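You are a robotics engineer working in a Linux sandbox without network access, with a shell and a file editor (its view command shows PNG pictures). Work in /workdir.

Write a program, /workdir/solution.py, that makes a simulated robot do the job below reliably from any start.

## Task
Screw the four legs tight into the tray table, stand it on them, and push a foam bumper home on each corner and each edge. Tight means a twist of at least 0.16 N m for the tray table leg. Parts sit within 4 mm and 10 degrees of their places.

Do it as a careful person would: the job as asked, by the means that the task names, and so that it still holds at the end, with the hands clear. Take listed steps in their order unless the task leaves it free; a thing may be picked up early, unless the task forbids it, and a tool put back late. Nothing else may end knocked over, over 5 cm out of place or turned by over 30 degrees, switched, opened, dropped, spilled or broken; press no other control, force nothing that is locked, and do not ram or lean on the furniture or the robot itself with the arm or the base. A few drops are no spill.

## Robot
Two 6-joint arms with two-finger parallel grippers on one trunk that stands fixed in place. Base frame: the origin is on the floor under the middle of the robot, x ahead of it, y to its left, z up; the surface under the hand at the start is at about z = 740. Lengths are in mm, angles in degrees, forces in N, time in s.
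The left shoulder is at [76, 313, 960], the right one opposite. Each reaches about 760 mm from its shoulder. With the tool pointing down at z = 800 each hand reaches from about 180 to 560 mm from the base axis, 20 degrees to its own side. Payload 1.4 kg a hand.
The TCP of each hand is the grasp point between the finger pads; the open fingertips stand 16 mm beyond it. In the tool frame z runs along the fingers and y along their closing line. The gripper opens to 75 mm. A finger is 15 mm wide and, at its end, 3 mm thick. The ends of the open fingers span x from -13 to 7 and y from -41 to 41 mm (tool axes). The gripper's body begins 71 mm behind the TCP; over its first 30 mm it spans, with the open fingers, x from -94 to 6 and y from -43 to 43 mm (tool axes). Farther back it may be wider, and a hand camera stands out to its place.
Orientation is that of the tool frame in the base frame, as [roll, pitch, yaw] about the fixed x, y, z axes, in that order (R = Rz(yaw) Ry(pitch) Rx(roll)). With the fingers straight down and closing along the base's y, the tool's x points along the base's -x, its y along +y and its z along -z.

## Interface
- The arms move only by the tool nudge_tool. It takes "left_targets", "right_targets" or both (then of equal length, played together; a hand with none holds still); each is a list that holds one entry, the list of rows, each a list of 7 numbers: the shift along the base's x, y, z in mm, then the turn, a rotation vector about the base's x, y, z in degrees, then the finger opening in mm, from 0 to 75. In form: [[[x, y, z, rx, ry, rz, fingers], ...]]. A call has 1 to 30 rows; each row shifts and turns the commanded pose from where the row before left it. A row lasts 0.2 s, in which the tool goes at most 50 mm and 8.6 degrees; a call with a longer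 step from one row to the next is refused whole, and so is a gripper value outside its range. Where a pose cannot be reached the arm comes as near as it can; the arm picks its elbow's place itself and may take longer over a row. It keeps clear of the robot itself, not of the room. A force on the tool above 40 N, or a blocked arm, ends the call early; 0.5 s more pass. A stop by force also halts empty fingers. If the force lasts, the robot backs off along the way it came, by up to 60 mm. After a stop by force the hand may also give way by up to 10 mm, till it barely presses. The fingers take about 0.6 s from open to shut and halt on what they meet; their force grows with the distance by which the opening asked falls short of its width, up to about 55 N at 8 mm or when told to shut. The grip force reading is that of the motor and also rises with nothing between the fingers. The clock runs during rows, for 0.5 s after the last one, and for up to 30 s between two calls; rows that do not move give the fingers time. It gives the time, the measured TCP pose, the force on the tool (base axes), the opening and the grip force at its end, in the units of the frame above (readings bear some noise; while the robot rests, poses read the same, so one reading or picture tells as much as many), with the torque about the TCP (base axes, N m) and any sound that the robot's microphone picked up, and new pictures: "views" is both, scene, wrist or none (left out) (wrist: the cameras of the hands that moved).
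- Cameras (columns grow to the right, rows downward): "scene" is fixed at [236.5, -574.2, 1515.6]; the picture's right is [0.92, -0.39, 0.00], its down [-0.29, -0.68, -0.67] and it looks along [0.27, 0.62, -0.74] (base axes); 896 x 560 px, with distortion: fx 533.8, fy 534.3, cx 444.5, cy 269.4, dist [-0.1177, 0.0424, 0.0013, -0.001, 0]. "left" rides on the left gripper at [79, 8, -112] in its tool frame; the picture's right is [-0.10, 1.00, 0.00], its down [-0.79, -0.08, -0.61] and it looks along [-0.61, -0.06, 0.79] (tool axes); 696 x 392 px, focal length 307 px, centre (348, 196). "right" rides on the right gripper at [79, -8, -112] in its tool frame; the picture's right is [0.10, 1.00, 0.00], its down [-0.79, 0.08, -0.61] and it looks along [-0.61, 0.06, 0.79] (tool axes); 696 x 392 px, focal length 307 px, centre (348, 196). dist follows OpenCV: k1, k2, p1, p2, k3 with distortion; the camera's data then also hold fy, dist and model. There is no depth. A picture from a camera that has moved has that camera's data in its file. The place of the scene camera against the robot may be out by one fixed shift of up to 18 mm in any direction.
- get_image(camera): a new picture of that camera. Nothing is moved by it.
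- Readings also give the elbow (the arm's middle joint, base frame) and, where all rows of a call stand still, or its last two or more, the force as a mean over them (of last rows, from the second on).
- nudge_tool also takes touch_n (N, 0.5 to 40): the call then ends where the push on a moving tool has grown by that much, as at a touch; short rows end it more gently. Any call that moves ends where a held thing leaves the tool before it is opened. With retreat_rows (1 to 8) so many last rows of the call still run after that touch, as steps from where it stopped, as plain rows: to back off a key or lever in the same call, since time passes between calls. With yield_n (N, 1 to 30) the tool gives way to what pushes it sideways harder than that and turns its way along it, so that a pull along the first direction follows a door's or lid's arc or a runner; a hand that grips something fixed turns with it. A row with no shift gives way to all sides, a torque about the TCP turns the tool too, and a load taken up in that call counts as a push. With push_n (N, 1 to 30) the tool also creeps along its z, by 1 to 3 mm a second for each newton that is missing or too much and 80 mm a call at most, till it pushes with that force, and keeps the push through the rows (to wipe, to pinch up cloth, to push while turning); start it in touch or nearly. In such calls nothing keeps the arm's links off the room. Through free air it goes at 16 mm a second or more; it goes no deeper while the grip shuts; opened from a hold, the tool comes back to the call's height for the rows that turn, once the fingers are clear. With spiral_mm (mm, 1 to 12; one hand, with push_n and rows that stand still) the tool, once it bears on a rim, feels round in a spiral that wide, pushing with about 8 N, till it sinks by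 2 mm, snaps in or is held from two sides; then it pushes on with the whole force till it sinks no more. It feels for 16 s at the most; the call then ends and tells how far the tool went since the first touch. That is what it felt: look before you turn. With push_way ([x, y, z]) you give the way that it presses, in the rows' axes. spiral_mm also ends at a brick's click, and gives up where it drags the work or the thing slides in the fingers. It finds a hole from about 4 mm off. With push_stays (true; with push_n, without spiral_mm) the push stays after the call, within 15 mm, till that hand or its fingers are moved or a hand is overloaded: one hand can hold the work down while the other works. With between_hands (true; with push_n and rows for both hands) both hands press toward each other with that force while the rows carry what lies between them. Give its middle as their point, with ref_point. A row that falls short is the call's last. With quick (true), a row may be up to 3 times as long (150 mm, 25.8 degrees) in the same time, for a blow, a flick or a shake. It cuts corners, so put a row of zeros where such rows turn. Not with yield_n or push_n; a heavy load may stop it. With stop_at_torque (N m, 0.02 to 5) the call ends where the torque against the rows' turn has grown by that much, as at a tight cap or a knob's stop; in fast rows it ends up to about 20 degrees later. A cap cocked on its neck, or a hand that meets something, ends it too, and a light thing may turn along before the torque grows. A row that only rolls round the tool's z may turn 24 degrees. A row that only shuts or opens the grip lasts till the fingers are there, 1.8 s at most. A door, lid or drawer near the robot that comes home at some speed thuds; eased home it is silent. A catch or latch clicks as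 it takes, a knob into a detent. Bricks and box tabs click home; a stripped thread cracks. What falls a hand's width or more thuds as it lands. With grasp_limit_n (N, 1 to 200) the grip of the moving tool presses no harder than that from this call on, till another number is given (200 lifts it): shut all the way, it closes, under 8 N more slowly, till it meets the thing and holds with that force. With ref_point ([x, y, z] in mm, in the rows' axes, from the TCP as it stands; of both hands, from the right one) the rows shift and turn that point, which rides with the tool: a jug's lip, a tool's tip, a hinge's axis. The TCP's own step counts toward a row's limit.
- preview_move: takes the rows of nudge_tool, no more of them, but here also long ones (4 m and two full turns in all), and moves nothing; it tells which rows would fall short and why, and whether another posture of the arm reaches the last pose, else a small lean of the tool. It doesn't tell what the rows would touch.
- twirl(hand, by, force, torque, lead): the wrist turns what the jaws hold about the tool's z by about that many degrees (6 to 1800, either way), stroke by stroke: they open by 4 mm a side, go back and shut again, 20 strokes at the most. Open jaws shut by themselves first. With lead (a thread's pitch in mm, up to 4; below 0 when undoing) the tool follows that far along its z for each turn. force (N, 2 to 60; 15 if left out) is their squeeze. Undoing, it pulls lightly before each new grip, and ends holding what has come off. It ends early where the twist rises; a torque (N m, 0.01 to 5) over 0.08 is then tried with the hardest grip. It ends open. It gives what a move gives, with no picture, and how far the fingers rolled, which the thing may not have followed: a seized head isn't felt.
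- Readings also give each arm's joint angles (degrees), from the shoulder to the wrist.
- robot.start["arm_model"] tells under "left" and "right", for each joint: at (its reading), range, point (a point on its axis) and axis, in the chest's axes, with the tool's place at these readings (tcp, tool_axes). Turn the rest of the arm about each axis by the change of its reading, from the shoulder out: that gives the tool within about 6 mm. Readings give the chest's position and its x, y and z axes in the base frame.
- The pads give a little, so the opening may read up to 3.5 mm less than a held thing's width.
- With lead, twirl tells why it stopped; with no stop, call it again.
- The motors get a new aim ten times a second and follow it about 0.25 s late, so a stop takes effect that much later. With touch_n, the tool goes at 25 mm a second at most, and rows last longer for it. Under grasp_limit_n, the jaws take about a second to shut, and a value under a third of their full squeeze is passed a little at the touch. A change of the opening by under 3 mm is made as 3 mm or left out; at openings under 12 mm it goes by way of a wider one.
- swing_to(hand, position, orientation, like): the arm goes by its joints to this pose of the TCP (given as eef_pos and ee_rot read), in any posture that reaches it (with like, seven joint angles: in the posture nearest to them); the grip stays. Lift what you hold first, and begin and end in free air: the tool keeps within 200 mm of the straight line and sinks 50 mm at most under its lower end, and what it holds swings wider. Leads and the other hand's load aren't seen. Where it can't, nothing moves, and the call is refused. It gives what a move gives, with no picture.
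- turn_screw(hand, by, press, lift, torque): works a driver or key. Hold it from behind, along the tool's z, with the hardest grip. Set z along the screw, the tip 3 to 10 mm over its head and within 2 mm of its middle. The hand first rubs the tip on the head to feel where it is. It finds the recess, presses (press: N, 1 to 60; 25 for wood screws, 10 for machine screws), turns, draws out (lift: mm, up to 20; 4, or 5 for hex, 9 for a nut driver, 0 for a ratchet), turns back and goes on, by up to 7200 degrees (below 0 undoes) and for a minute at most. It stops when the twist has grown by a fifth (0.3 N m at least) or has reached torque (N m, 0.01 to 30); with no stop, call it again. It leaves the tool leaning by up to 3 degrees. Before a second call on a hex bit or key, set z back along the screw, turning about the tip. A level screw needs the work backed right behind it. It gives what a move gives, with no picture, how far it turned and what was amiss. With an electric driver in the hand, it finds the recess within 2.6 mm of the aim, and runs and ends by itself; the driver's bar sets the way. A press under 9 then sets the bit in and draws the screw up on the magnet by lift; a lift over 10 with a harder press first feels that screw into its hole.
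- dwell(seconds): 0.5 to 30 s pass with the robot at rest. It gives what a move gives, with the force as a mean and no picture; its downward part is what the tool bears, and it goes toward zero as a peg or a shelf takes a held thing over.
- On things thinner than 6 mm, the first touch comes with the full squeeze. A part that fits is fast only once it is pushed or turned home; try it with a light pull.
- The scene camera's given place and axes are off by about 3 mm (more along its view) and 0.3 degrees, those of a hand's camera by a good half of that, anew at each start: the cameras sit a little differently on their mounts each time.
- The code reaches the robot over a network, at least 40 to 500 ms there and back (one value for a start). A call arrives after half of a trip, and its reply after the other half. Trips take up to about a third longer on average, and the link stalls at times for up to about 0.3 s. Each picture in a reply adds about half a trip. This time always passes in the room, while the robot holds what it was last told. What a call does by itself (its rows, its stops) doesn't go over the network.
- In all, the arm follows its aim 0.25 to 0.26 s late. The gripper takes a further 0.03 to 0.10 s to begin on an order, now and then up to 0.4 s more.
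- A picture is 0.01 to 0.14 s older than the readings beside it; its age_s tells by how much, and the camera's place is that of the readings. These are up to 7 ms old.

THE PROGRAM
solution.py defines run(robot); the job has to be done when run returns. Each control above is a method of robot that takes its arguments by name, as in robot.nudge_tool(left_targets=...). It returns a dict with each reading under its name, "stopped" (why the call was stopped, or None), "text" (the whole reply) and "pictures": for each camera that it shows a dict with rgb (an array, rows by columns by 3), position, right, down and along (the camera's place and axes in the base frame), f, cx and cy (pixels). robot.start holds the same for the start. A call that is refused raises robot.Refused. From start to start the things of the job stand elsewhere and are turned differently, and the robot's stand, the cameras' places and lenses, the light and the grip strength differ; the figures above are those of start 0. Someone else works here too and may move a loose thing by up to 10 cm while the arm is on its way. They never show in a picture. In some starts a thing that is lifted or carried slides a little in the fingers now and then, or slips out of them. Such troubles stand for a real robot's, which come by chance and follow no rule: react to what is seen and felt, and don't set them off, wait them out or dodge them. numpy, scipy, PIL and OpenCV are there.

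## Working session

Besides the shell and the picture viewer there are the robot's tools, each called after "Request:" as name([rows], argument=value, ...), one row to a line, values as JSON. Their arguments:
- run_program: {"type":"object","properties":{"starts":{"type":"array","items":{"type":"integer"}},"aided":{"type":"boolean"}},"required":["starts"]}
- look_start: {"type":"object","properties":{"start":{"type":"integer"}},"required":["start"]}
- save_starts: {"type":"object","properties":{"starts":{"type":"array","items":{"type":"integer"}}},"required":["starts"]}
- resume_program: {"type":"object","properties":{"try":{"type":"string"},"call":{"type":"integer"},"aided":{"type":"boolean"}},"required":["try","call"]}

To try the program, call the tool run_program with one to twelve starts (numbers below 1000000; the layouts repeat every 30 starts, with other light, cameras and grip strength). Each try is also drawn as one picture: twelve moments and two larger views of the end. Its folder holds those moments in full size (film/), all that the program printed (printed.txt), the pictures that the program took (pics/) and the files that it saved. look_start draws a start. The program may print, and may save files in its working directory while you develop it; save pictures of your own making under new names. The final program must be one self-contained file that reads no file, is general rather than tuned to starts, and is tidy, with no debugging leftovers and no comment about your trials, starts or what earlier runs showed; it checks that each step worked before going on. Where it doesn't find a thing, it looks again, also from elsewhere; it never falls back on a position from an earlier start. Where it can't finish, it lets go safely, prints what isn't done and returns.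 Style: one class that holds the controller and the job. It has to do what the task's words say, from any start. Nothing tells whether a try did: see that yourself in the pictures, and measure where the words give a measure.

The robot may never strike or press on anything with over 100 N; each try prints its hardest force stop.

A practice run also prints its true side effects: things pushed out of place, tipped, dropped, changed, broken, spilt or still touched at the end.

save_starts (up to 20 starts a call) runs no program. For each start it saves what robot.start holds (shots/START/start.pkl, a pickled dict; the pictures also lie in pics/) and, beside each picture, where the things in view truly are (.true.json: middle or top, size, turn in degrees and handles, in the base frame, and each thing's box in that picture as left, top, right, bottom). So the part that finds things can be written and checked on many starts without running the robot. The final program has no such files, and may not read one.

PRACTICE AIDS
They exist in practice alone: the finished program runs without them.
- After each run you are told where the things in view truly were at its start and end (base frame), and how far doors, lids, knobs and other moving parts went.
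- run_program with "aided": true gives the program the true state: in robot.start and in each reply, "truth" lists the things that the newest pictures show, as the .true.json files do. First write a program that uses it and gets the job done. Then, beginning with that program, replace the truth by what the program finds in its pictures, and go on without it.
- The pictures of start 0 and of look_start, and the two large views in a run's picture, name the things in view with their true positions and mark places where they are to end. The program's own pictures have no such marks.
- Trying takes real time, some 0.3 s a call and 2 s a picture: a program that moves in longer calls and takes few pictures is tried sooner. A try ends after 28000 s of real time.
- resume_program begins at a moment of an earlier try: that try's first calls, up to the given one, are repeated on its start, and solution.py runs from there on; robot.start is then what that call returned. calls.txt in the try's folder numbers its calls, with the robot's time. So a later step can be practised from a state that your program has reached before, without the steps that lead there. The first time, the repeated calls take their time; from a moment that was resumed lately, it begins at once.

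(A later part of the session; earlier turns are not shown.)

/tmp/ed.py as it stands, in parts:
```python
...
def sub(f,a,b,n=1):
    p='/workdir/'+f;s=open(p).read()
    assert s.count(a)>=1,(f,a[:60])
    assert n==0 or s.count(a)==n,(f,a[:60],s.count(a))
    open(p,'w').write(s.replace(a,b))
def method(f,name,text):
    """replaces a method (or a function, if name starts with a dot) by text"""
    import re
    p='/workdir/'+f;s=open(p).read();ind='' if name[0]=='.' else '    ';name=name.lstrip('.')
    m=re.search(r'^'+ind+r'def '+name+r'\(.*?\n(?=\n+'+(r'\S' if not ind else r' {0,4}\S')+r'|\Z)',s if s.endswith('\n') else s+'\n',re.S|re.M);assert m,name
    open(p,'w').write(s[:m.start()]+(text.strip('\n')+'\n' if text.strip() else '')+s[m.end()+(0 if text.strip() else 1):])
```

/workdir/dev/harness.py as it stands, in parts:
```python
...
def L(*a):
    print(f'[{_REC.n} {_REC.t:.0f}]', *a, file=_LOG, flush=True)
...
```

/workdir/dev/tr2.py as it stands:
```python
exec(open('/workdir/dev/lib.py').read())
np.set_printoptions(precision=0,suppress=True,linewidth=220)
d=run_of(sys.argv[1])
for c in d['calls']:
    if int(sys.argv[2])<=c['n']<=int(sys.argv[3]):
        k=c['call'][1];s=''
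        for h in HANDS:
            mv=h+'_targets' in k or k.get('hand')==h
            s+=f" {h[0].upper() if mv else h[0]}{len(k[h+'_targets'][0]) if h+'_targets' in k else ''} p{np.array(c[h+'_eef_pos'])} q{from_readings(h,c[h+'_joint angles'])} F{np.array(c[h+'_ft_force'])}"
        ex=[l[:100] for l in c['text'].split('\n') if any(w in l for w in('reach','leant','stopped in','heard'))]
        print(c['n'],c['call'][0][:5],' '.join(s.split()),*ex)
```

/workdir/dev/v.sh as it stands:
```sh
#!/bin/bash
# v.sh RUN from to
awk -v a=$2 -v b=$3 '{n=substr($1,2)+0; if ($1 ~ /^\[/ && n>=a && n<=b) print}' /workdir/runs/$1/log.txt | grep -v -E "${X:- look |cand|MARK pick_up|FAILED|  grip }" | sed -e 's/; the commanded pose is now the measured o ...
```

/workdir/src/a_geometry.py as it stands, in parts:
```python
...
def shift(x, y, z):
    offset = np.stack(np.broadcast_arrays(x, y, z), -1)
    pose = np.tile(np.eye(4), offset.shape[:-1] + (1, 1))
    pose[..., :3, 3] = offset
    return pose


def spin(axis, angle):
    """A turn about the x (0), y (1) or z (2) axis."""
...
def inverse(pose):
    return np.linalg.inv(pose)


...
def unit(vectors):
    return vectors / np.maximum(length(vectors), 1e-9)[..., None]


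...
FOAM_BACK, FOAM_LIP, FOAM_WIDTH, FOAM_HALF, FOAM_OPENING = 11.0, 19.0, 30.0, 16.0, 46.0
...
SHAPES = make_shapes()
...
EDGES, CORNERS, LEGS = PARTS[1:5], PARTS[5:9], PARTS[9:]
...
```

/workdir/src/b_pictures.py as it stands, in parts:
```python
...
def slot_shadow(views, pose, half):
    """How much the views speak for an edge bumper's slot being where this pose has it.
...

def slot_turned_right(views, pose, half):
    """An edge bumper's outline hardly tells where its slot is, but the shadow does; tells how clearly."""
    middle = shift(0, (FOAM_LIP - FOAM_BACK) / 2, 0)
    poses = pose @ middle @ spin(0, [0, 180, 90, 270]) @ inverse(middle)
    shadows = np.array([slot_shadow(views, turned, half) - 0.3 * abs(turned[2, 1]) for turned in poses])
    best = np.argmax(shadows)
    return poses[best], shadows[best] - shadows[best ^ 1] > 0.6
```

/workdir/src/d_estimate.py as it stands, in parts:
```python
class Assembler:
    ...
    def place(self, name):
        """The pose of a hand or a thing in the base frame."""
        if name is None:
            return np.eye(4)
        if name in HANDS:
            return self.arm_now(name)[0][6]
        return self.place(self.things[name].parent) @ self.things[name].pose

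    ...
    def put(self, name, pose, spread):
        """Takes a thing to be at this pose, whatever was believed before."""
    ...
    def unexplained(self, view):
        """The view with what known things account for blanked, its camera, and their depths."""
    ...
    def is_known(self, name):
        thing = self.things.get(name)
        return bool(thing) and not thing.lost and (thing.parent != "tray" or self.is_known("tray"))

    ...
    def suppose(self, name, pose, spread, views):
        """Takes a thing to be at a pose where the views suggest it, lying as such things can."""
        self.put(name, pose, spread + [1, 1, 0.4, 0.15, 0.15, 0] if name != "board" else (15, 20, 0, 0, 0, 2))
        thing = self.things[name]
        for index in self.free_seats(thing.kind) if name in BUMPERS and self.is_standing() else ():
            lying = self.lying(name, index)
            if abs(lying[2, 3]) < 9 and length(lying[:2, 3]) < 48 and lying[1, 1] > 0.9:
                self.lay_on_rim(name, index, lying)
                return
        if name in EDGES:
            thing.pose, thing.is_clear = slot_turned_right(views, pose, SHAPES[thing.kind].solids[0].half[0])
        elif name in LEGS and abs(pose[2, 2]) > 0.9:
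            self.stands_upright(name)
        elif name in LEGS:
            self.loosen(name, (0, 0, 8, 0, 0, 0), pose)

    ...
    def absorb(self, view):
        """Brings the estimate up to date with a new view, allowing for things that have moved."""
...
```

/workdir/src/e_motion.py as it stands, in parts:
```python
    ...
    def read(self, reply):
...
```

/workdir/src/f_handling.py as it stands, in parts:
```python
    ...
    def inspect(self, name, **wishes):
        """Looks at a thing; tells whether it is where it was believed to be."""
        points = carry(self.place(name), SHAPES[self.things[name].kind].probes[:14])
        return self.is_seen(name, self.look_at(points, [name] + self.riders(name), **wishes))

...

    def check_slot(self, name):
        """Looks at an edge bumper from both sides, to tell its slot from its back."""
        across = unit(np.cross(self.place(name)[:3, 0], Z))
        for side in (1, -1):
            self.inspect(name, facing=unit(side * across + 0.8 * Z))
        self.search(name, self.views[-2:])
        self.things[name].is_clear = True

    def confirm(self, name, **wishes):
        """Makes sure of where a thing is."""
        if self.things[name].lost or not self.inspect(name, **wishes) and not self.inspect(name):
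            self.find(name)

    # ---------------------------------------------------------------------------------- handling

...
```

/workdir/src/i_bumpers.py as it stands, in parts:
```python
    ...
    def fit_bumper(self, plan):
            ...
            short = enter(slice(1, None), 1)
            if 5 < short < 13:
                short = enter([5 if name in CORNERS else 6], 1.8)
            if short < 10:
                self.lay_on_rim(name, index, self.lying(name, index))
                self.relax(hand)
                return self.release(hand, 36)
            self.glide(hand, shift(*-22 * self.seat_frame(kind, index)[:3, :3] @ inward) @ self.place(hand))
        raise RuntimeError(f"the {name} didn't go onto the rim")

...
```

```bash
cd /workdir && python3 - <<'EOF'
exec(open('/workdir/dev/ed.py').read())
method('src/b_pictures.py','.slot_turned_right','''def slot_turned_right(views, pose, half):
    """An edge bumper's outline hardly tells where its slot is, but the shadow does."""
    middle = shift(0, (FOAM_LIP - FOAM_BACK) / 2, 0)
    poses = pose @ middle @ spin(0, [0, 180, 90, 270]) @ inverse(middle)
    return max(poses, key=lambda turned: slot_shadow(views, turned, half) - 0.3 * abs(turned[2, 1]))
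''')
sub('src/d_estimate.py','''            thing.pose, thing.is_clear = slot_turned_right(views, pose, SHAPES[thing.kind].solids[0].half[0])''',
'''            thing.pose, thing.is_clear = slot_turned_right(views, pose, SHAPES[thing.kind].solids[0].half[0]), False''')
method('src/f_handling.py','check_slot','''    def check_slot(self, name):
        """Looks at an edge bumper from both sides, to tell its slot from its back."""
        across = unit(np.cross(self.place(name)[:3, 0], Z))
        self.things[name].is_clear = True
        for side in (1, -1):
            self.inspect(name, facing=unit(side * across + 0.8 * Z))
        if self.is_known(name):
            self.things[name].lost = True
            pose = slot_turned_right([self.unexplained(view) for view in self.views[-2:]], self.place(name),
                                     SHAPES[self.things[name].kind].solids[0].half[0])
            L("   slot", name, pose[:3, 1], self.place(name)[:3, 1])
            self.put(name, pose, (2, 2, 0.5, 1, 1, 1))
            self.absorb(self.views[-1])
''')
sub('src/i_bumpers.py','''        raise RuntimeError(f"the {name} didn't go onto the rim")''','''        self.things[name].is_clear = name in CORNERS
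        raise RuntimeError(f"the {name} didn't go onto the rim")''')
EOF
X='cand|FAILED|pick_up|settle|look|grip|MARK entry|entered|  off|search' W=175 dev/v.sh 054_start7 395 490 | head -40
```

```text
[397 1126] MARK push_home long bumper 1
[397 1126] pushing long bumper 1 1 right 2.5 at [-37.7 -21.5 -5.8] [ 0.3 -0.1 -1. ] slant 0.0 q [ 25. 50. 56. 57. -13. 25.] hold [358. 3. 904.]
[400 1138] STOPPED stopped in row 10 (right hand): the arm was blocked
[402 1140] MISHAP a move was stopped: stopped in row 10 (right hand): the arm was blocked ['next_bumper_step', 'push_home', 'travel', 'follow', 'drive']
[402 1140] MARK let_go 
[406 1145] MARK push_home long bumper 1
[406 1145] pushing long bumper 1 1 right 2.5 at [-37.7 -21.5 -5.8] [ 0.3 -0.1 -1. ] slant 0.0 q [ 25. 50. 56. 57. -13. 25.] hold [343. -13. 902.]
[410 1160] rim [(0, -1394), (0, -1253), (0, -1399)] [ -4. -31.7 -0. 0. -0. -19.5] ('true', ([ 1.9, -26.6, -1. ]), -14, 91, [451.0, -15.0], 98.0)
[413 1169] rim [(0, -1286), (0, -1128), (0, -1127), (0, -1144), (0, -1198), (0, -1233), (0, -1139), (0, -1222), (0, -1253)] [ 0. -4.5 -0. 0. 0. -2.3] ('true', ([ 1.8, -27.6, -
[416 1181] rim [(0, -1068), (0, -1021), (0, -1005), (0, -1082), (0, -1020), (0, -1044), (0, -994), (0, -1092), (0, -1025)] [-0. -9. 0. 0. -0. 0.] ('true', ([ 1.8, -27.6, -1. ]
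[416 1181] MISHAP the long bumper 1 has come off the rim ['next_step', 'next_bumper_step', 'push_home', 'find_on_rim']
[416 1181] MARK let_go 
[420 1190] MARK find long bumper 1
[422 1194] MISHAP the tray is not where it was ['next_step', 'find']
[422 1194] MARK let_go 
[424 1196] MARK find tray
[429 1210] MARK find long bumper 1
[445 1250] MISHAP the long bumper 1 was not found ['next_step', 'find']
[445 1250] MARK let_go 
[447 1253] MARK find long bumper 1
[469 1313] MISHAP the long bumper 1 was not found ['next_step', 'find']
[469 1313] MARK let_go 
[471 1316] fitting 1 [559.7 10.7] None
[471 1316] fitting 0 [332.5 -24.8] None
[471 1316] plan long bumper 2 None
[471 1316] plan long bumper 2 right 7.7 slant 173 at [ 4.2 4. -5.7] to [414.4 -37.7 905. ] [-0. 0. -1.]
[476 1327] MARK set_down right
[479 1337] fitting 1 [559.7 10.6] None
[479 1337] fitting 0 [332.4 -24.9] long bumper 2 left 2.8 at [-6.8 4. 6.7] [ 0.3 0. -1. ] q [-52. 29. 88. 48. 7. 12.] hold [ 402. -135. 902.]
[479 1337] MARK fit_bumper 
```

```bash
cd /workdir && X='cand|FAILED|pick_up|settle|look|grip|MARK entry|search' W=200 dev/v.sh 054_start7 384 396 | tail -8;  python3 dev/tr2.py 054_start7 391 404 | cut -c1-200
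```

```text
[387 1110] entered right p [498.4 4.2 892. ] q [ 31.5 57.9 36.9 67.9 -17.9 -42.3] lag [-1.9 -1.2 0.6 8.9 3.2 0.1] F [1.5, 6.9, -2.2] [0.24, -0.35, -0.07] w 29.0
[388 1111] off [ -5. -34.9 -1.8 -2.3 0.1 -14.3] ('true', ([ 2. , -31.9, -1. ]), -14, 92, [358.0, -11.0], 90.0) 29.0
[388 1111] miss [-0.2 -5.3 -3. ]
[389 1114] entered right p [499.1 6.2 891.6] q [ 32.2 61. 31.3 71.2 -18.6 -41.8] lag [ 1.1 2.1 -0.8 9.8 -4.6 6.1] F [0.7, -4.7, -2.4] [0.11, -0.79, 0.54] w 29.0
[390 1115] off [ -4. -31.7 -1.6 -2.7 0.2 -13.5] ('true', ([ 2. , -30.9, -1. ]), -14, 92, [358.0, -11.0], 90.0) 29.0
[390 1115] miss [ 0.1 -3.6 -2.7]
[393 1120] MISHAP a move was stopped: the arm didn't follow ['next_bumper_step', 'fit_bumper', 'release', 'glide', 'drive']
[393 1120] MARK let_go 
391 nudge l p[343. -14. 901.] q[-51. 7. 128. 3. 7. 78.] F[-1. 2. 15.] R5 p[503. 6. 899.] q[ 32. 61. 32. 70. -18. -42.] F[ 1. -0. 1.]
392 nudge l p[343. -14. 901.] q[-51. 7. 128. 3. 7. 78.] F[-2. 2. 15.] R7 p[510. -10. 892.] q[ 30. 65. 25. 76. -19. -44.] F[-2. -1. 0.]
393 swing l p[343. -14. 901.] q[-51. 7. 128. 3. 7. 78.] F[-1. 2. 14.] R p[512. -8. 887.] q[ 30. 66. 24. 75. -19. -43.] F[ 0. -0. -0.]
394 swing L p[346. -16. 906.] q[-51. 7. 128. 2. 7. 78.] F[-1. 2. 4.] r p[511. -9. 883.] q[ 30. 66. 24. 75. -19. -43.] F[3. 1. 0.]
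395 nudge L6 p[348. -14. 952.] q[-50. 2. 122. 14. 7. 78.] F[-0. -0. -2.] r p[511. -9. 883.] q[ 30. 66. 24. 75. -19. -43.] F[2. 1. 0.]
396 swing l p[348. -14. 952.] q[-50. 2. 122. 14. 7. 78.] F[-0. -0. -2.] R p[510. -9. 882.] q[ 30. 65. 26. 74. -19. -43.] F[-3. -2. 0.]
397 nudge l p[348. -14. 952.] q[-50. 2. 122. 14. 7. 78.] F[-0. -0. -1.] R11 p[492. -32. 914.] q[ 29. 49. 50. 65. -19. -44.] F[5. 2. 2.]
398 nudge L21 p[339. 11. 938.] q[-38. 3. 121. 17. 7. -54.] F[-0. 0. 1.] r p[492. -33. 913.] q[ 29. 49. 50. 64. -19. -44.] F[4. 2. 2.]
399 nudge L13 p[359. -3. 906.] q[-38. 11. 120. 10. 6. -54.] F[-0. 2. 14.] r p[492. -33. 913.] q[ 29. 49. 50. 65. -19. -44.] F[3. 2. 1.]
400 nudge l p[366. -10. 918.] q[-38. 10. 120. 8. 6. -54.] F[-0. -1. 0.] R27 p[ 508. -22. 1025.] q[ 31. 44. 36. 71. -15. -49.] F[-4. -1. 3.] stopped in row 10 (right hand): the arm was blocked; the com
401 swing L p[367. -9. 918.] q[-38. 10. 120. 8. 6. -54.] F[ 0. -1. 1.] r p[488. -37. 924.] q[ 30. 54. 37. 76. -15. -48.] F[-0. -1. -1.]
402 swing l p[367. -9. 918.] q[-38. 10. 120. 8. 6. -54.] F[ 1. 1. -0.] R p[487. -37. 923.] q[ 30. 54. 38. 76. -15. -48.] F[-2. -1. -1.]
403 swing L p[367. -9. 918.] q[-38. 10. 120. 8. 6. -54.] F[-0. 0. 0.] r p[488. -37. 923.] q[ 30. 54. 38. 76. -15. -48.] F[-3. -1. -0.]
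404 nudge L6 p[368. -6. 962.] q[-38. 6. 113. 18. 6. -54.] F[-0. -1. -2.] r p[488. -36. 923.] q[ 30. 54. 37. 76. -15. -48.] F[-2. -1. -2.]
```

```bash
cd /workdir && n=$(grep -m1 "no free way back" runs/054_start8/log.txt | sed 's/\[//' | cut -d' ' -f1); echo $n; X='cand|FAILED|pick_up|settle|look|grip|MARK entry|search|  off|entered' W=175 dev/v.sh 054_start8 $((n-22)) $((n+32)) | head -44; python3 dev/tr2.py 054_start8 $((n-4)) $((n+22)) | cut -c1-170
```

```text
534
[513 1418] MARK push_home long bumper 1
[513 1418] pushing long bumper 1 0 left 1.5 at [-37.7 -22.7 -5.6] [ 0. 0.6 -0.8] slant 0.0 q [-55. -15. 144. 26. -28. -43.] hold [364. 64. 903.]
[519 1431] rim [(1, 1924), (1, 1916), (1, 1922)] [ -5.7 -34.4 0.1 0.3 0.5 -12.6] ('true', ([ 1.1, -31.1, -1. ]), -12, 92, [373.0, 73.0], -94.0)
[521 1443] pushed [13.2 5.8 0. 18. -0.9 0. ] left p [235.1 128.2 876.3] q [-57.1 -13.6 143.3 31.3 -28.6 -43.7] lag [ 0.4 1. 1. -3.8 1.1 -0.7] F [-3.6, 1.6, 5.2] [-0.02, -0.08,
[523 1446] rim [(1, 2046), (1, 2035), (1, 2037)] [ -1. -16.5 0.5 1.1 0.2 -7.2] ('true', ([ 3.2, -13. , 0. ]), -7, 91, [373.0, 73.0], -94.0)
[523 1446] MARK push_home long bumper 1
[523 1446] pushing long bumper 1 0 left 1.0 at [121. -4. -6.3] [-0. 0.1 -1. ] slant 0.0 q [-66. 34. 83. 61. -6. 30.] hold [344. -34. 903.]
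[528 1463] rim [(1, 804), (0, 724), (1, 783)] [ 1.6 -15.6 0.2 0.8 -1.8 -6.8] ('true', ([ 3.2, -13. , 0. ]), -7, 91, [373.0, 73.0], -94.0)
[530 1472] pushed [ 1.8 9.2 0. 2.3 11.5 0. ] left p [226.1 -36. 879.6] q [-70.8 28.5 91.8 56.4 -6.9 33.5] lag [ 0. 0.8 -0.1 -0.6 0.5 0.5] F [-1.6, 1.4, -0.6] [0.0, -0.06, 0.01
[532 1475] rim [(1, 716), (1, 811), (1, 766)] [ -2.3 -15.5 2. 1. -0.9 -6.8] ('true', ([ -0.7, -14.3, 0. ]), -7, 91, [374.0, 73.0], -94.0)
[532 1475] MARK push_home long bumper 1
[532 1475] pushing long bumper 1 0 left 1.5 at [ -3.8 -22.7 -5.6] [ 0. 0.6 -0.8] slant 0.0 q [-60. -7. 138. 27. -29. -47.] hold [378. 30. 902.]
[534 1480] MISHAP the left arm has no free way back ['next_bumper_step', 'push_home', 'hold_table', 'travel', 'park']
[534 1480] MARK let_go 
[538 1487] MARK push_home long bumper 1
[538 1487] pushing long bumper 1 0 left 1.5 at [ -3.8 -22.7 -5.6] [ 0. 0.6 -0.8] slant 0.0 q [-60. -7. 138. 27. -29. -47.] hold [366. 24. 904.]
[538 1487] MISHAP the left arm has no free way back ['next_bumper_step', 'push_home', 'hold_table', 'travel', 'park']
[538 1487] MARK let_go 
[540 1491] MARK push_home long bumper 1
[540 1491] pushing long bumper 1 0 left 1.5 at [ -3.8 -22.7 -5.6] [ 0. 0.6 -0.8] slant 0.0 q [-60. -7. 138. 27. -29. -47.] hold [376. 47. 902.]
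[545 1507] rim [(1, 2110), (1, 2119), (1, 2106)] [-14.4 -15.2 0.6 0.9 0.1 -7.4] ('true', ([ -0.7, -14.3, 0. ]), -7, 91, [374.0, 73.0], -94.0)
[547 1517] SOUND heard: snap
[547 1517] pushed [13.3 5.6 -0. 18. -1.1 -0. ] left p [243.3 91.5 875.9] q [-60.5 -6.3 137.8 29.4 -29.9 -47.9] lag [-0.2 0.7 0.6 -1. 0.6 -0.8] F [0.8, 0.4, 0.3] [0.06, -0.02, 
[550 1522] fitting 1 [497.8 64.5] None
[550 1522] plan long bumper 2 right 9.0 slant 15 at [3.2 4. 6.7] to [343.1 52.8 905.7] [0. 0. 1.]
[555 1533] MARK set_down right
[560 1549] fitting 1 [497.6 64.3] long bumper 2 left 3.6 at [-2.2 4. 6.8] [-0.4 0. -0.9] q [-25. 56. 43. 70. 19. 55.] hold [394. 39. 902.]
[560 1549] MARK fit_bumper 
530 nudge L28 p[222. -30. 882.] q[-71. 28. 92. 56. -7. 34.] F[-2. 1. -1.] R28 p[341. -41. 899.] q[ 31. 19. 104. 40. -36. -36.] F[-1. -0. 8.]
531 nudge L5 p[220. -41. 908.] q[-72. 29. 85. 62. -7. 33.] F[-0. 4. -1.] r p[341. -41. 899.] q[ 31. 19. 104. 40. -36. -36.] F[ 0. -0. 7.]
532 nudge L1 p[219. -41. 908.] q[-72. 29. 85. 62. -7. 33.] F[-1. 3. -0.] r p[341. -41. 899.] q[ 31. 19. 104. 40. -36. -36.] F[-1. 0. 6.]
533 nudge l p[220. -41. 908.] q[-72. 29. 85. 62. -7. 33.] F[-1. 3. -1.] R7 p[345. -71. 934.] q[ 27. 16. 100. 50. -37. -41.] F[-1. 0. -1.]
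534 swing l p[220. -42. 908.] q[-72. 29. 85. 62. -7. 33.] F[-1. 3. -1.] R p[344. -71. 934.] q[ 27. 16. 100. 51. -37. -41.] F[ 1. 0. -0.]
535 swing L p[220. -42. 908.] q[-72. 29. 85. 62. -7. 33.] F[0. 1. 0.] r p[344. -71. 934.] q[ 27. 16. 100. 51. -37. -41.] F[ 0. -0. -0.]
536 nudge L6 p[223. -42. 952.] q[-71. 28. 76. 72. -7. 33.] F[ 0. -0. -0.] r p[344. -71. 934.] q[ 27. 16. 100. 51. -37. -41.] F[-1. 0. 0.]
537 swing l p[222. -42. 952.] q[-71. 28. 76. 72. -7. 33.] F[ 0. -0. -2.] R p[344. -71. 934.] q[ 27. 16. 100. 51. -37. -41.] F[ 1. 1. -1.]
538 nudge l p[222. -42. 952.] q[-71. 28. 76. 72. -7. 33.] F[ 0. 0. -0.] R6 p[ 348. -101. 968.] q[ 22. 14. 95. 62. -38. -46.] F[-1. -1. -2.]
539 swing L p[222. -42. 952.] q[-71. 28. 76. 72. -7. 33.] F[0. 0. 1.] r p[ 347. -102. 968.] q[ 22. 14. 95. 62. -38. -46.] F[-0. 1. -1.]
540 swing l p[222. -42. 952.] q[-71. 28. 76. 72. -7. 33.] F[ 0. -1. -0.] R p[ 347. -101. 968.] q[ 22. 14. 95. 62. -38. -46.] F[ 0. 1. -0.]
541 nudge L23 p[ 231. 418. 1054.] q[ 35. -15. 100. 81. 0. -0.] F[2. 0. 1.] r p[ 347. -101. 968.] q[ 22. 14. 95. 62. -38. -46.] F[ 1. -0. 1.]
542 nudge l p[ 232. 418. 1055.] q[ 35. -15. 100. 80. 0. -0.] F[1. 1. 2.] R7 p[370. 15. 926.] q[ 33. 33. 80. 50. -35. 2.] F[-2. -2. -1.]
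543 nudge l p[ 232. 418. 1054.] q[ 35. -15. 100. 80. 0. -0.] F[ 2. -0. 2.] R10 p[372. 40. 896.] q[ 36. 37. 80. 43. -33. 6.] F[ 1. -1. 14.]
544 nudge L18 p[219. 99. 913.] q[-63. -18. 138. 35. -28. -43.] F[-0. 0. 1.] r p[372. 40. 896.] q[ 36. 37. 80. 43. -33. 6.] F[ 0. -2. 16.]
545 nudge L1 p[219. 99. 913.] q[-63. -18. 138. 35. -28. -43.] F[0. 0. 1.] r p[372. 40. 896.] q[ 36. 37. 80. 43. -33. 6.] F[-0. -2. 16.]
546 nudge L7 p[219. 112. 876.] q[-62. -16. 146. 26. -28. -42.] F[-1. -0. 1.] r p[372. 40. 896.] q[ 36. 37. 80. 43. -33. 6.] F[ 0. -2. 16.]
547 nudge L28 p[237. 98. 874.] q[-61. -6. 138. 30. -30. -48.] F[1. 0. 0.] R28 p[374. 40. 898.] q[ 35. 37. 80. 43. -33. 6.] F[-1. -0. 8.] heard: snap
548 nudge L6 p[227. 98. 900.] q[-62. -10. 134. 38. -30. -50.] F[ 1. 0. -1.] r p[374. 40. 898.] q[ 35. 37. 80. 43. -33. 6.] F[-1. 0. 6.]
549 nudge L1 p[227. 98. 900.] q[-62. -10. 134. 38. -30. -50.] F[ 0. 0. -2.] r p[374. 40. 898.] q[ 35. 37. 80. 43. -33. 6.] F[ 0. -1. 6.]
550 nudge l p[227. 98. 901.] q[-63. -10. 134. 38. -30. -50.] F[ 1. 1. -2.] R7 p[378. 11. 934.] q[ 32. 33. 78. 51. -35. 2.] F[-0. 0. -1.]
551 nudge l p[227. 97. 901.] q[-63. -10. 134. 38. -30. -50.] F[-0. -0. -1.] R14 p[ 354. -228. 811.] q[ 15. 18. 124. 27. 5. 12.] F[-0. 0. -0.]
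552 nudge l p[227. 97. 902.] q[-63. -10. 134. 38. -30. -50.] F[ 1. 0. -1.] R1 p[ 354. -228. 811.] q[ 15. 18. 124. 27. 5. 12.] F[ 0. -1. 1.]
553 nudge l p[227. 97. 902.] q[-63. -10. 134. 38. -30. -50.] F[ 0. -0. -2.] R7 p[ 366. -228. 767.] q[ 14. 27. 124. 19. 4. 12.] F[-2. -0. 1.]
554 nudge l p[227. 96. 902.] q[-63. -10. 134. 38. -30. -50.] F[ 0. -0. -2.] R1 p[ 366. -228. 767.] q[ 14. 27. 124. 19. 4. 12.] F[-1. -0. 1.]
555 nudge l p[227. 96. 902.] q[-63. -10. 134. 38. -30. -50.] F[ 1. -1. -2.] R6 p[ 365. -229. 802.] q[ 14. 21. 122. 27. 4. 12.] F[-0. -0. -1.]
556 nudge L15 p[ 229. 418. 1053.] q[ 35. -16. 100. 81. 0. 0.] F[2. 1. 1.] r p[ 365. -229. 802.] q[ 14. 21. 121. 27. 4. 12.] F[-0. -1. -2.]
```

```bash
cd /workdir; ls; ls dev src; wc -l src/*.py; cat src/a_geometry.py
```

```text
build.py
dev
k0.py
lg.sh
maps.py
pics
runs
shots
solution.py
src
start0
summ.py
dev:
all.sh
armov.py
bk.py
bl.py
blk.py
blk2.py
body.py
body2.py
body3.py
c0.py
c1.py
cal16.pkl
cal22.pkl
calb16.pkl
calb22.pkl
call.py
cl.py
ed.py
f0.py
f1.py
f2.py
f3.py
f4.py
g0.py
g1.py
guard.py
harness.py
inh.py
jl.py
k1.py
kp.py
lagfit.py
lean.py
legstat.py
lib.py
m_all.py
m_b1.py
m_b2.py
m_b3.py
m_b4.py
m_b5.py
m_dbg.py
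m_legs.py
m_p1.py
m_p2.py
m_p3.py
m_p4.py
m_p5.py
m_survey.py
m_t1.py
m_t2.py
m_x.py
m_y.py
mock.py
mont.py
ov.py
p1.py
p2.py
plib.py
res.py
res2.py
s1.py
s2.py
s3.py
s4.py
s5.py
s6.py
sim.py
simall.sh
simx.py
slip.py
slotdata.py
src_0
src_1
src_2
src_3
sv
t1.py
t2.py
t3.py
t4.py
t5.py
t6.py
t7.py
tr.py
tr2.py
v.sh
v0.py
v1.py
x.py
x2.py
x3.py

src:
a_geometry.py
b_pictures.py
c_clearance.py
d_estimate.py
e_motion.py
f_handling.py
g_legs.py
h_turn.py
i_bumpers.py
j_job.py
z_run.py
   367 src/a_geometry.py
   249 src/b_pictures.py
   184 src/c_clearance.py
   458 src/d_estimate.py
   377 src/e_motion.py
   217 src/f_handling.py
   291 src/g_legs.py
   171 src/h_turn.py
   340 src/i_bumpers.py
    91 src/j_job.py
     4 src/z_run.py
  2749 total
"""Assembles a tray table: four legs, a turn onto its feet, eight foam bumpers.

Lengths are in mm, angles in degrees, forces in N.  Poses are 4 x 4 matrices, and most helpers
take whole stacks of them.  One Kalman filter holds the errors of both arms and the poses of all
things; the hand cameras feed it with the outlines that they see.
"""
from types import SimpleNamespace

import cv2
import numpy as np
from scipy import ndimage
from scipy.spatial import ConvexHull
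from scipy.spatial.transform import Rotation

RAD = np.pi / 180
X, Y, Z = np.eye(3)

# ---------------------------------------------------------------------------------------- poses


def shift(x, y, z):
    offset = np.stack(np.broadcast_arrays(x, y, z), -1)
    pose = np.tile(np.eye(4), offset.shape[:-1] + (1, 1))
    pose[..., :3, 3] = offset
    return pose


def spin(axis, angle):
    """A turn about the x (0), y (1) or z (2) axis."""
    angle = np.asarray(angle, float) * RAD
    pose = np.tile(np.eye(4), angle.shape + (1, 1))
    i, j = (axis + 1) % 3, (axis + 2) % 3
    pose[..., i, i] = pose[..., j, j] = np.cos(angle)
    pose[..., j, i] = np.sin(angle)
    pose[..., i, j] = -np.sin(angle)
    return pose


def motion(twist):
    """The pose for a shift and a rotation vector."""
    pose = shift(*twist[:3])
    pose[:3, :3] = Rotation.from_rotvec(twist[3:], degrees=True).as_matrix()
    return pose


def difference(target, pose):
    """The shift and the rotation vector, in base axes, that take pose to target."""
    turn = target[..., :3, :3] @ np.swapaxes(pose[..., :3, :3], -1, -2)
    return np.concatenate([target[..., :3, 3] - pose[..., :3, 3],
                           Rotation.from_matrix(turn).as_rotvec(degrees=True)], -1)


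def moved(pose, twist):
    """The pose shifted and turned about its own origin, in base axes."""
    return shift(*pose[:3, 3]) @ motion(np.asarray(twist, float)) @ shift(*-pose[:3, 3]) @ pose


def inverse(pose):
    return np.linalg.inv(pose)


def carry(pose, points):
    return points @ np.swapaxes(pose[..., :3, :3], -1, -2) + pose[..., None, :3, 3]


def adjoint(pose):
    """Takes a twist in the pose's frame to the frame that the pose is given in."""
    matrix = np.kron(np.eye(2), pose[:3, :3])
    matrix[:3, 3:] = np.cross(pose[:3, 3], pose[:3, :3].T).T * RAD
    return matrix


def length(vectors):
    return np.linalg.norm(vectors, axis=-1)


def unit(vectors):
    return vectors / np.maximum(length(vectors), 1e-9)[..., None]


def heading(vector):
    return np.arctan2(vector[..., 1], vector[..., 0]) / RAD


def wrapped(angle, period=360):
    return (angle + period / 2) % period - period / 2


def aligning(vector, target):
    """The smallest rotation vector that takes one direction to another."""
    axis = np.cross(vector, target)
    return unit(axis) * np.arctan2(length(axis), vector @ target) / RAD


def grid(*values):
    """All combinations of the given values, as one flat array for each."""
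    return [axis.ravel().astype(float) for axis in np.meshgrid(*values, indexing="ij")]


# ----------------------------------------------------------------------------------------- arms

HANDS = ("left", "right")
OTHER = {"left": "right", "right": "left"}
SIDE = {"left": 1.0, "right": -1.0}
BASE = {hand: np.array([60.0, 300 * SIDE[hand], 960.0]) for hand in HANDS}
LINKS = ((20, 0, 0), (0, 0, 264), (-60, 0, 245), (0, 0, 74), (0, 0, 0))
AXES = (2, 1, 1, 1, 0, 2)
TCP = (44, 0, 166.3)
LOWEST = np.array([-146, -86, 25, -87.5, -84, -117.0])
HIGHEST = np.array([146, 116, 173, 87.5, 84, 117.0])
STIFFNESS = np.array([80, 80, 80, 9.5, 9.5, 9.5]) * RAD
FRICTION = np.array([0.4, 1.1, 0.9, 0.7, 0.7, 0.7])
IDLE_FRICTION, LOADED_FRICTION = np.array([0.3, 0.7, 0.55, 0.6, 0.5, 0.4]), 0.08 / STIFFNESS
LEAD_ROWS = np.array([0, 0, 0, 1.0, 1.0, 1.0])
FLEX = 0.06

# An arm's errors: joint zeros, sag under weight, backlash, slow drift, its base, its camera.
ZERO, SAG, PLAY, DRIFT, FOOT, MOUNT = (slice(6 * i, 6 * i + 6) for i in range(6))
ERROR_MEAN = np.array([[0, 0, 0, 0, 0, 0], [0, 0.04, -0.05, 0.7, 0.9, 0],
                       [-0.15, -0.08, 0, -0.08, -0.1, -0.29], [0, 0, 0, 0, 0, 0],
                       [0, 0, 0, 0, -0.8, -0.2], [0, 0, 0, 0, 0, 0]]).ravel()
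ERROR_SPREAD = np.array([[0.7, 1.2, 1.5, 3.5, 2.8, 2.8], [0.01, 0.08, 0.08, 0.5, 0.5, 0.3],
                         [0.1, 0.1, 0.1, 0.1, 0.1, 0.15], [0.05, 0.06, 0.06, 0.13, 0.13, 0.18],
                         [14, 10, 6, 1, 1, 1], [1.2, 1.2, 1.2, 0.2, 0.2, 0.2]]).ravel()


def chain(hand, joints):
    """The frames of the six joints and of the tool."""
    frames = [shift(*BASE[hand]) @ spin(2, joints[..., 0])]
    for i, link in enumerate(LINKS, 1):
        frames.append(frames[-1] @ shift(*link) @ spin(AXES[i], joints[..., i]))
    return np.stack(frames + [frames[-1] @ shift(*TCP)], -3)


def tool(hand, joints):
    return chain(hand, joints)[..., 6, :, :]


def solve(hand, pose):
    """The joint angles for a tool pose; a pose that is too far gets a straight elbow."""
    x, y, z = np.moveaxis((pose @ inverse(shift(*TCP)))[..., :3, 3] - BASE[hand], -1, 0)
    swivel = np.arctan2(y, x) / RAD
    local = spin(2, -swivel) @ pose
    pitch = (np.arctan2(local[..., 0, 2], local[..., 2, 2]) / RAD + 60) % 360 - 60
    side = np.arcsin(np.clip(-local[..., 1, 2], -1, 1)) / RAD
    roll = np.arctan2(local[..., 1, 0], local[..., 1, 1]) / RAD
    out, up = np.hypot(x, y) - 20 - 74 * np.sin(pitch * RAD), z - 74 * np.cos(pitch * RAD)
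    fore = np.hypot(60, 245)
    bend = np.arccos(np.clip((out ** 2 + up ** 2 - 264 ** 2 - fore ** 2) / (528 * fore), -1, 1))
    shoulder = (np.arctan2(out, up) - np.arctan2(fore * np.sin(bend), 264 + fore * np.cos(bend)))
    shoulder, elbow = shoulder / RAD, (bend + np.arctan2(60, 245)) / RAD
    return np.stack([swivel, shoulder, elbow, pitch - shoulder - elbow, side, roll], -1)


def slack(joints):
    """How far the nearest joint is from its limit."""
    return np.minimum(joints - LOWEST, HIGHEST - joints).min(-1)


def joint_axes(frames):
    return np.stack([frames[..., i, :3, axis] for i, axis in enumerate(AXES)], -2)


def torques(frames, point, force):
    """The joint torques, in N m, of a force that acts at a point."""
    lever = np.asarray(point)[..., None, :] - frames[..., :6, :3, 3]
    moment = np.cross(lever, np.asarray(force, float)[..., None, :])
    return (joint_axes(frames) * moment).sum(-1) / 1000


def own_weight(frames):
    """The joint torques from the weight of the arm."""
    masses = ((1, 1.5, (0, 0, 132)), (2, 1.0, (-30, 0, 122)), (3, 0.45, (0, 0, 37)),
              (4, 0.4, (0, 0, 15)), (5, 0.75, (8, 0, 65)))
    return sum(torques(frames, (frames[..., link, :, :] @ shift(*middle))[..., :3, 3],
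                       -9.81 * mass * Z) * (np.arange(6) <= link) for link, mass, middle in masses)


def from_readings(hand, angles):
    sign = -SIDE[hand]
    return np.array([sign * angles[0], angles[1], angles[3], angles[4],
                     sign * (angles[5] - 90), sign * angles[6]], float)


def read_pose(reply, hand):
    pose = shift(*reply[hand + "_eef_pos"])
    pose[:3, :3] = Rotation.from_euler("xyz", reply[hand + "_ee_rot"], degrees=True).as_matrix()
    return pose


def to_readings(hand, joints):
    sign = -SIDE[hand]
    return [float(angle) for angle in (sign * joints[0], joints[1], 0, joints[2], joints[3],
                                       sign * joints[4] + 90, sign * joints[5])]


def pointing_down(yaw, lean=0.0, side=0.0):
    """Fingers down with the camera behind them as seen along yaw, leaned by two angles."""
    return spin(2, yaw) @ spin(1, 180 - np.asarray(lean, float)) @ spin(0, side)


# --------------------------------------------------------------------------------------- things

DESK, BOARD_TOP = 740.0, 746.0
PLAIN, BLUE, FOAM, WOOD, LEG_WOOD, DARK, HIDDEN = range(7)
EDGE_BIAS = np.array([0, 1.0, 0.3, -0.15, 0.2, 0.2, 0])
BOARD_HALF, TRAY_HALF = np.array([175.0, 420.0]), np.array([165.0, 115.0, 6.0])
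STUDS = np.array([[117, 67, 7.0], [-117, 67, 7], [-117, -67, 7], [117, -67, 7]])
LEG_RADIUS, FOOT_RADIUS, LEG_HALF, STUD_LENGTH, PLATE_RADIUS = 16.0, 14.0, 65.0, 15.0, 20.7
FOAM_BACK, FOAM_LIP, FOAM_WIDTH, FOAM_HALF, FOAM_OPENING = 11.0, 19.0, 30.0, 16.0, 46.0
LEG_OPENING, GRASP_OPENING, TOP_GRIP, TRAY_FRICTION, THREAD = 54.0, 45.0, 25.0, 3.5, 4 * 360
TABLE_WEIGHT, TABLE_CENTRE, ON_EDGE, PIVOT_FRICTION = 8.0, np.array([[0, 0, 23.0]]), 104.5, 160.0
TABLE_HEIGHT = BOARD_TOP + 137.3
TABLE_SECTION = np.array([[0, side * y, z] for side in (-1, 1) for y, z in ((115, -6), (115, 6), (81, 137.0))])


def block(xs, ys, zs):
    return np.stack(grid(xs, ys, zs), -1)


def drum(radii, zs, middle=(0, 0)):
    angles = np.arange(32) * np.pi / 16
    (angle, z), radius = grid(angles, zs), grid(angles, radii)[1]
    return np.stack([middle[0] + radius * np.cos(angle), middle[1] + radius * np.sin(angle), z], -1)


def convex(corners, colour):
    """A convex piece: its planes, and points on its edges with the normals on both sides."""
    hull = ConvexHull(corners)
    samples = []
    for face, neighbours in enumerate(hull.neighbors):
        for k, other in enumerate(neighbours):
            normals = hull.equations[[face, other], :3]
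            if other > face and normals[0] @ normals[1] < 0.9999:
                a, b = corners[np.delete(hull.simplices[face], k)]
                count = max(1, round(length(b - a) / 4))
                samples += [[a + (b - a) * (i + 0.5) / count, (b - a) / count, *normals,
                             unit(normals.sum(0))] for i in range(count)]
    middle = corners.mean(0)
    return SimpleNamespace(planes=np.unique(hull.equations.round(4), axis=0), colour=colour,
                           samples=np.array(samples), middle=middle,
                           radius=length(corners - middle).max())


def plate_rim(centre):
    """The circle where the tray's wood ends at a stud's plate."""
    angle = np.arange(32) * np.pi / 16
    radial = np.stack([np.cos(angle), np.sin(angle), 0 * angle], -1)
    samples = np.stack([centre - Z / 2 + PLATE_RADIUS * radial, np.cross(Z, radial) * 4,
                        0 * radial + Z, 0 * radial, -radial], 1)
    return SimpleNamespace(planes=None, colour=WOOD, samples=samples)


def foam_pieces(end, is_corner=False):
    """Two lips and a back along x; the slot's floor lies at y = 0 and it opens to +y."""
    def line(y, z):
        if not is_corner:
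            return [(-end, y, z), (end, y, z)]
        if y >= 0:
            return [(y, y, z), (end, y, z)]
        return [(y * np.sin(a), y * np.cos(a), z) for a in (0, np.pi / 8, np.pi / 4)] + [(end, y, z)]

    cos, sin = np.cos(np.linspace(0, np.pi / 2, 5)), np.sin(np.linspace(0, np.pi / 2, 5))
    lip = np.concatenate([np.c_[1.2 - 12 * cos, 4 + 12 * sin], np.c_[13.6 + 5 * cos, 11 + 5 * sin],
                          np.c_[13.6 + 5 * cos, 11 - 5 * sin][1:]])
    back = np.stack(grid((-10.8, 0), (-5, 5)), -1)
    return [np.concatenate([line(y, z) for y, z in profile]) for profile in (lip, lip * [1, -1], back)]


def rolling(table, angles):
    """The poses of the table as it rolls over its long edges and feet, without sliding."""
    poses = [table]
    for turned in table @ spin(0, angles):
        points = carry(turned, TABLE_SECTION)
        lowest = np.argmin(points[:, 2])
        offset = carry(poses[-1], TABLE_SECTION)[lowest] - points[lowest]
        poses.append(shift(*offset[:2], BOARD_TOP - points[lowest, 2]) @ turned)
    return np.array(poses[1:])


def solid(xs, ys, zs, is_round=False, frame=np.eye(4)):
    """A box or an upright drum that the arms keep clear of."""
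    spans = np.array([xs, ys, zs], float)
    return SimpleNamespace(frame=frame @ shift(*spans.mean(1)), half=np.ptp(spans, axis=1) / 2,
                           is_round=is_round)


def shape(pieces, solids, rests, spacing=10):
    """A kind of thing.  Rests are the ways it can lie on a level at z = 0."""
    seen = [piece for piece in pieces if piece.colour != PLAIN]
    samples = np.concatenate([piece.samples for piece in seen])
    colours = np.concatenate([[piece.colour] * len(piece.samples) for piece in seen])
    inside = samples[:, 0] - samples[:, 4] * spacing / 4
    if spacing > 30:
        inside[::2] = 0.7 * inside[::2] + 0.3 * inside.mean(0)
    chosen, distance = [], length(inside)
    for _ in range(56):
        chosen.append(np.argmax(distance))
        distance = np.minimum(distance, length(inside - inside[chosen[-1]]))
    spheres = []
    for part in solids:
        radius = max(part.half.min(), 12 if part.half.max() > 12 else 0)
        centres = block(*(np.linspace(-1, 1, int(np.ceil(span / radius * 1.6)) + 1) * span
                          for span in np.maximum(part.half - radius - 2, 0)))
        spheres.append(np.c_[carry(part.frame, centres), np.full(len(centres), radius + 2)])
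    return SimpleNamespace(pieces=pieces, samples=samples, colours=colours, solids=solids,
                           probes=inside[chosen], probe_colours=colours[chosen], rests=rests,
                           spheres=np.concatenate(spheres or [np.zeros((0, 4))]), spacing=spacing)


def make_shapes():
    across, tall, wide = (-FOAM_BACK, FOAM_LIP), (-FOAM_HALF, FOAM_HALF), (-LEG_RADIUS, LEG_RADIUS)
    flat, on_back = shift(0, 0, FOAM_HALF), shift(0, 0, FOAM_BACK) @ spin(0, 90)
    shapes = {}
    for kind, half in (("long bumper", 113), ("short bumper", 63)):
        shapes[kind] = shape([convex(piece, FOAM) for piece in foam_pieces(half)],
                             [solid((-half, half), across, tall)],
                             [flat, on_back, shift(0, 0, FOAM_LIP) @ spin(0, -90)])
    arm = foam_pieces(49, True)
    shapes["corner bumper"] = shape(
        [convex(piece, FOAM) for piece in arm + [piece[:, [1, 0, 2]] for piece in arm]],
        [solid((-FOAM_BACK, 49), across, tall), solid(across, (-FOAM_BACK, 49), tall)],
        [flat, on_back, shift(0, 0, 47) @ spin(0, -90) @ spin(2, 45)], spacing=8)
    shapes["leg"] = shape(
        [convex(drum((LEG_RADIUS, FOOT_RADIUS), (-LEG_HALF, 53)), LEG_WOOD),
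         convex(drum((FOOT_RADIUS + 0.2, FOOT_RADIUS, FOOT_RADIUS - 1.2), (53, 63.8, LEG_HALF)), DARK)],
        [solid(wide, wide, (-LEG_HALF, LEG_HALF), True)],
        [shift(0, 0, 14) @ spin(0, 90), shift(0, 0, 30) @ spin(0, 70), shift(0, 0, 30) @ spin(0, 110),
         shift(0, 0, LEG_HALF), shift(0, 0, LEG_HALF) @ spin(0, 180)])
    slab = np.concatenate([block((-165, 165), (-115, 115), (-4, 4)),
                           block((-163.2, 163.2), (-113.2, 113.2), (-6, 6))])
    shapes["tray"] = shape(
        [convex(slab, WOOD)] + [convex(drum([PLATE_RADIUS] * 2, (6, 7), stud), PLAIN) for stud in STUDS]
        + [plate_rim(stud) for stud in STUDS],
        [solid((-165, 165), (-115, 115), (-6, 6))]
        + [solid((x - 4, x + 4), (y - 4, y + 4), (z, z + STUD_LENGTH), True) for x, y, z in STUDS],
        [shift(0, 0, 6), *rolling(shift(0, 0, BOARD_TOP), [ON_EDGE, 180, -ON_EDGE])], spacing=22)
    for rest in shapes["tray"].rests[1:]:
        rest[:3, 3] = (rest[2, 3] - BOARD_TOP) * Z
    shapes["board"] = shape([convex(block((-175, 175), (-420, 420), (-6, 0)), BLUE)], [],
                            [np.eye(4)], spacing=40)
    sheet = shift(-96, 0, DESK - BOARD_TOP) @ spin(1, 26.8)
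    drawings = ([(193, 193), (155, 224), (76, 193), (113, 163)], [(47, 90), (16, 108), (-46, 84), (-22, 63)],
                [(-85, 100), (-185, 100), (-185, 32), (-85, 32)])
    shapes["leaflet"] = shape(
        [convex(carry(sheet, block((0.5, 1), (-210, 210), (0, 297))), PLAIN)]
        + [convex(carry(sheet, np.array([(x, y, z) for x in (0, 0.3) for y, z in drawing])), WOOD)
           for drawing in drawings],
        [solid((-2, 70), (-211, 211), (-40, 298), frame=sheet), solid((-20, 0), (-225, 225), (70, 315), frame=sheet)],
        [np.eye(4)], spacing=25)
    return shapes


SHAPES = make_shapes()
PARTS = (["tray"] + [f"{kind} {i + 1}" for kind, count in
                     (("long bumper", 2), ("short bumper", 2), ("corner bumper", 4), ("leg", 4))
                     for i in range(count)])
EDGES, CORNERS, LEGS = PARTS[1:5], PARTS[5:9], PARTS[9:]
BUMPERS = CORNERS + EDGES


# The places of the bumpers in the tray's frame, the way each goes on, and the half turn that leaves it the same.
SEATS = {kind: spin(0, 180) @ shift(*np.transpose(spots), 0) @ spin(2, turns) for kind, spots, turns in (
    ("corner bumper", [(-165, -115), (165, -115), (165, 115), (-165, 115)], [0, 90, 180, 270]),
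    ("long bumper", [(0, -115), (0, 115)], [0, 180]), ("short bumper", [(165, 0), (-165, 0)], [90, 270]))}
INWARD = {"corner bumper": unit(X + Y), "long bumper": Y, "short bumper": Y}
FLIPPED = {kind: motion(np.r_[0, 0, 0, 180 * way]) for kind, way in INWARD.items()}
```

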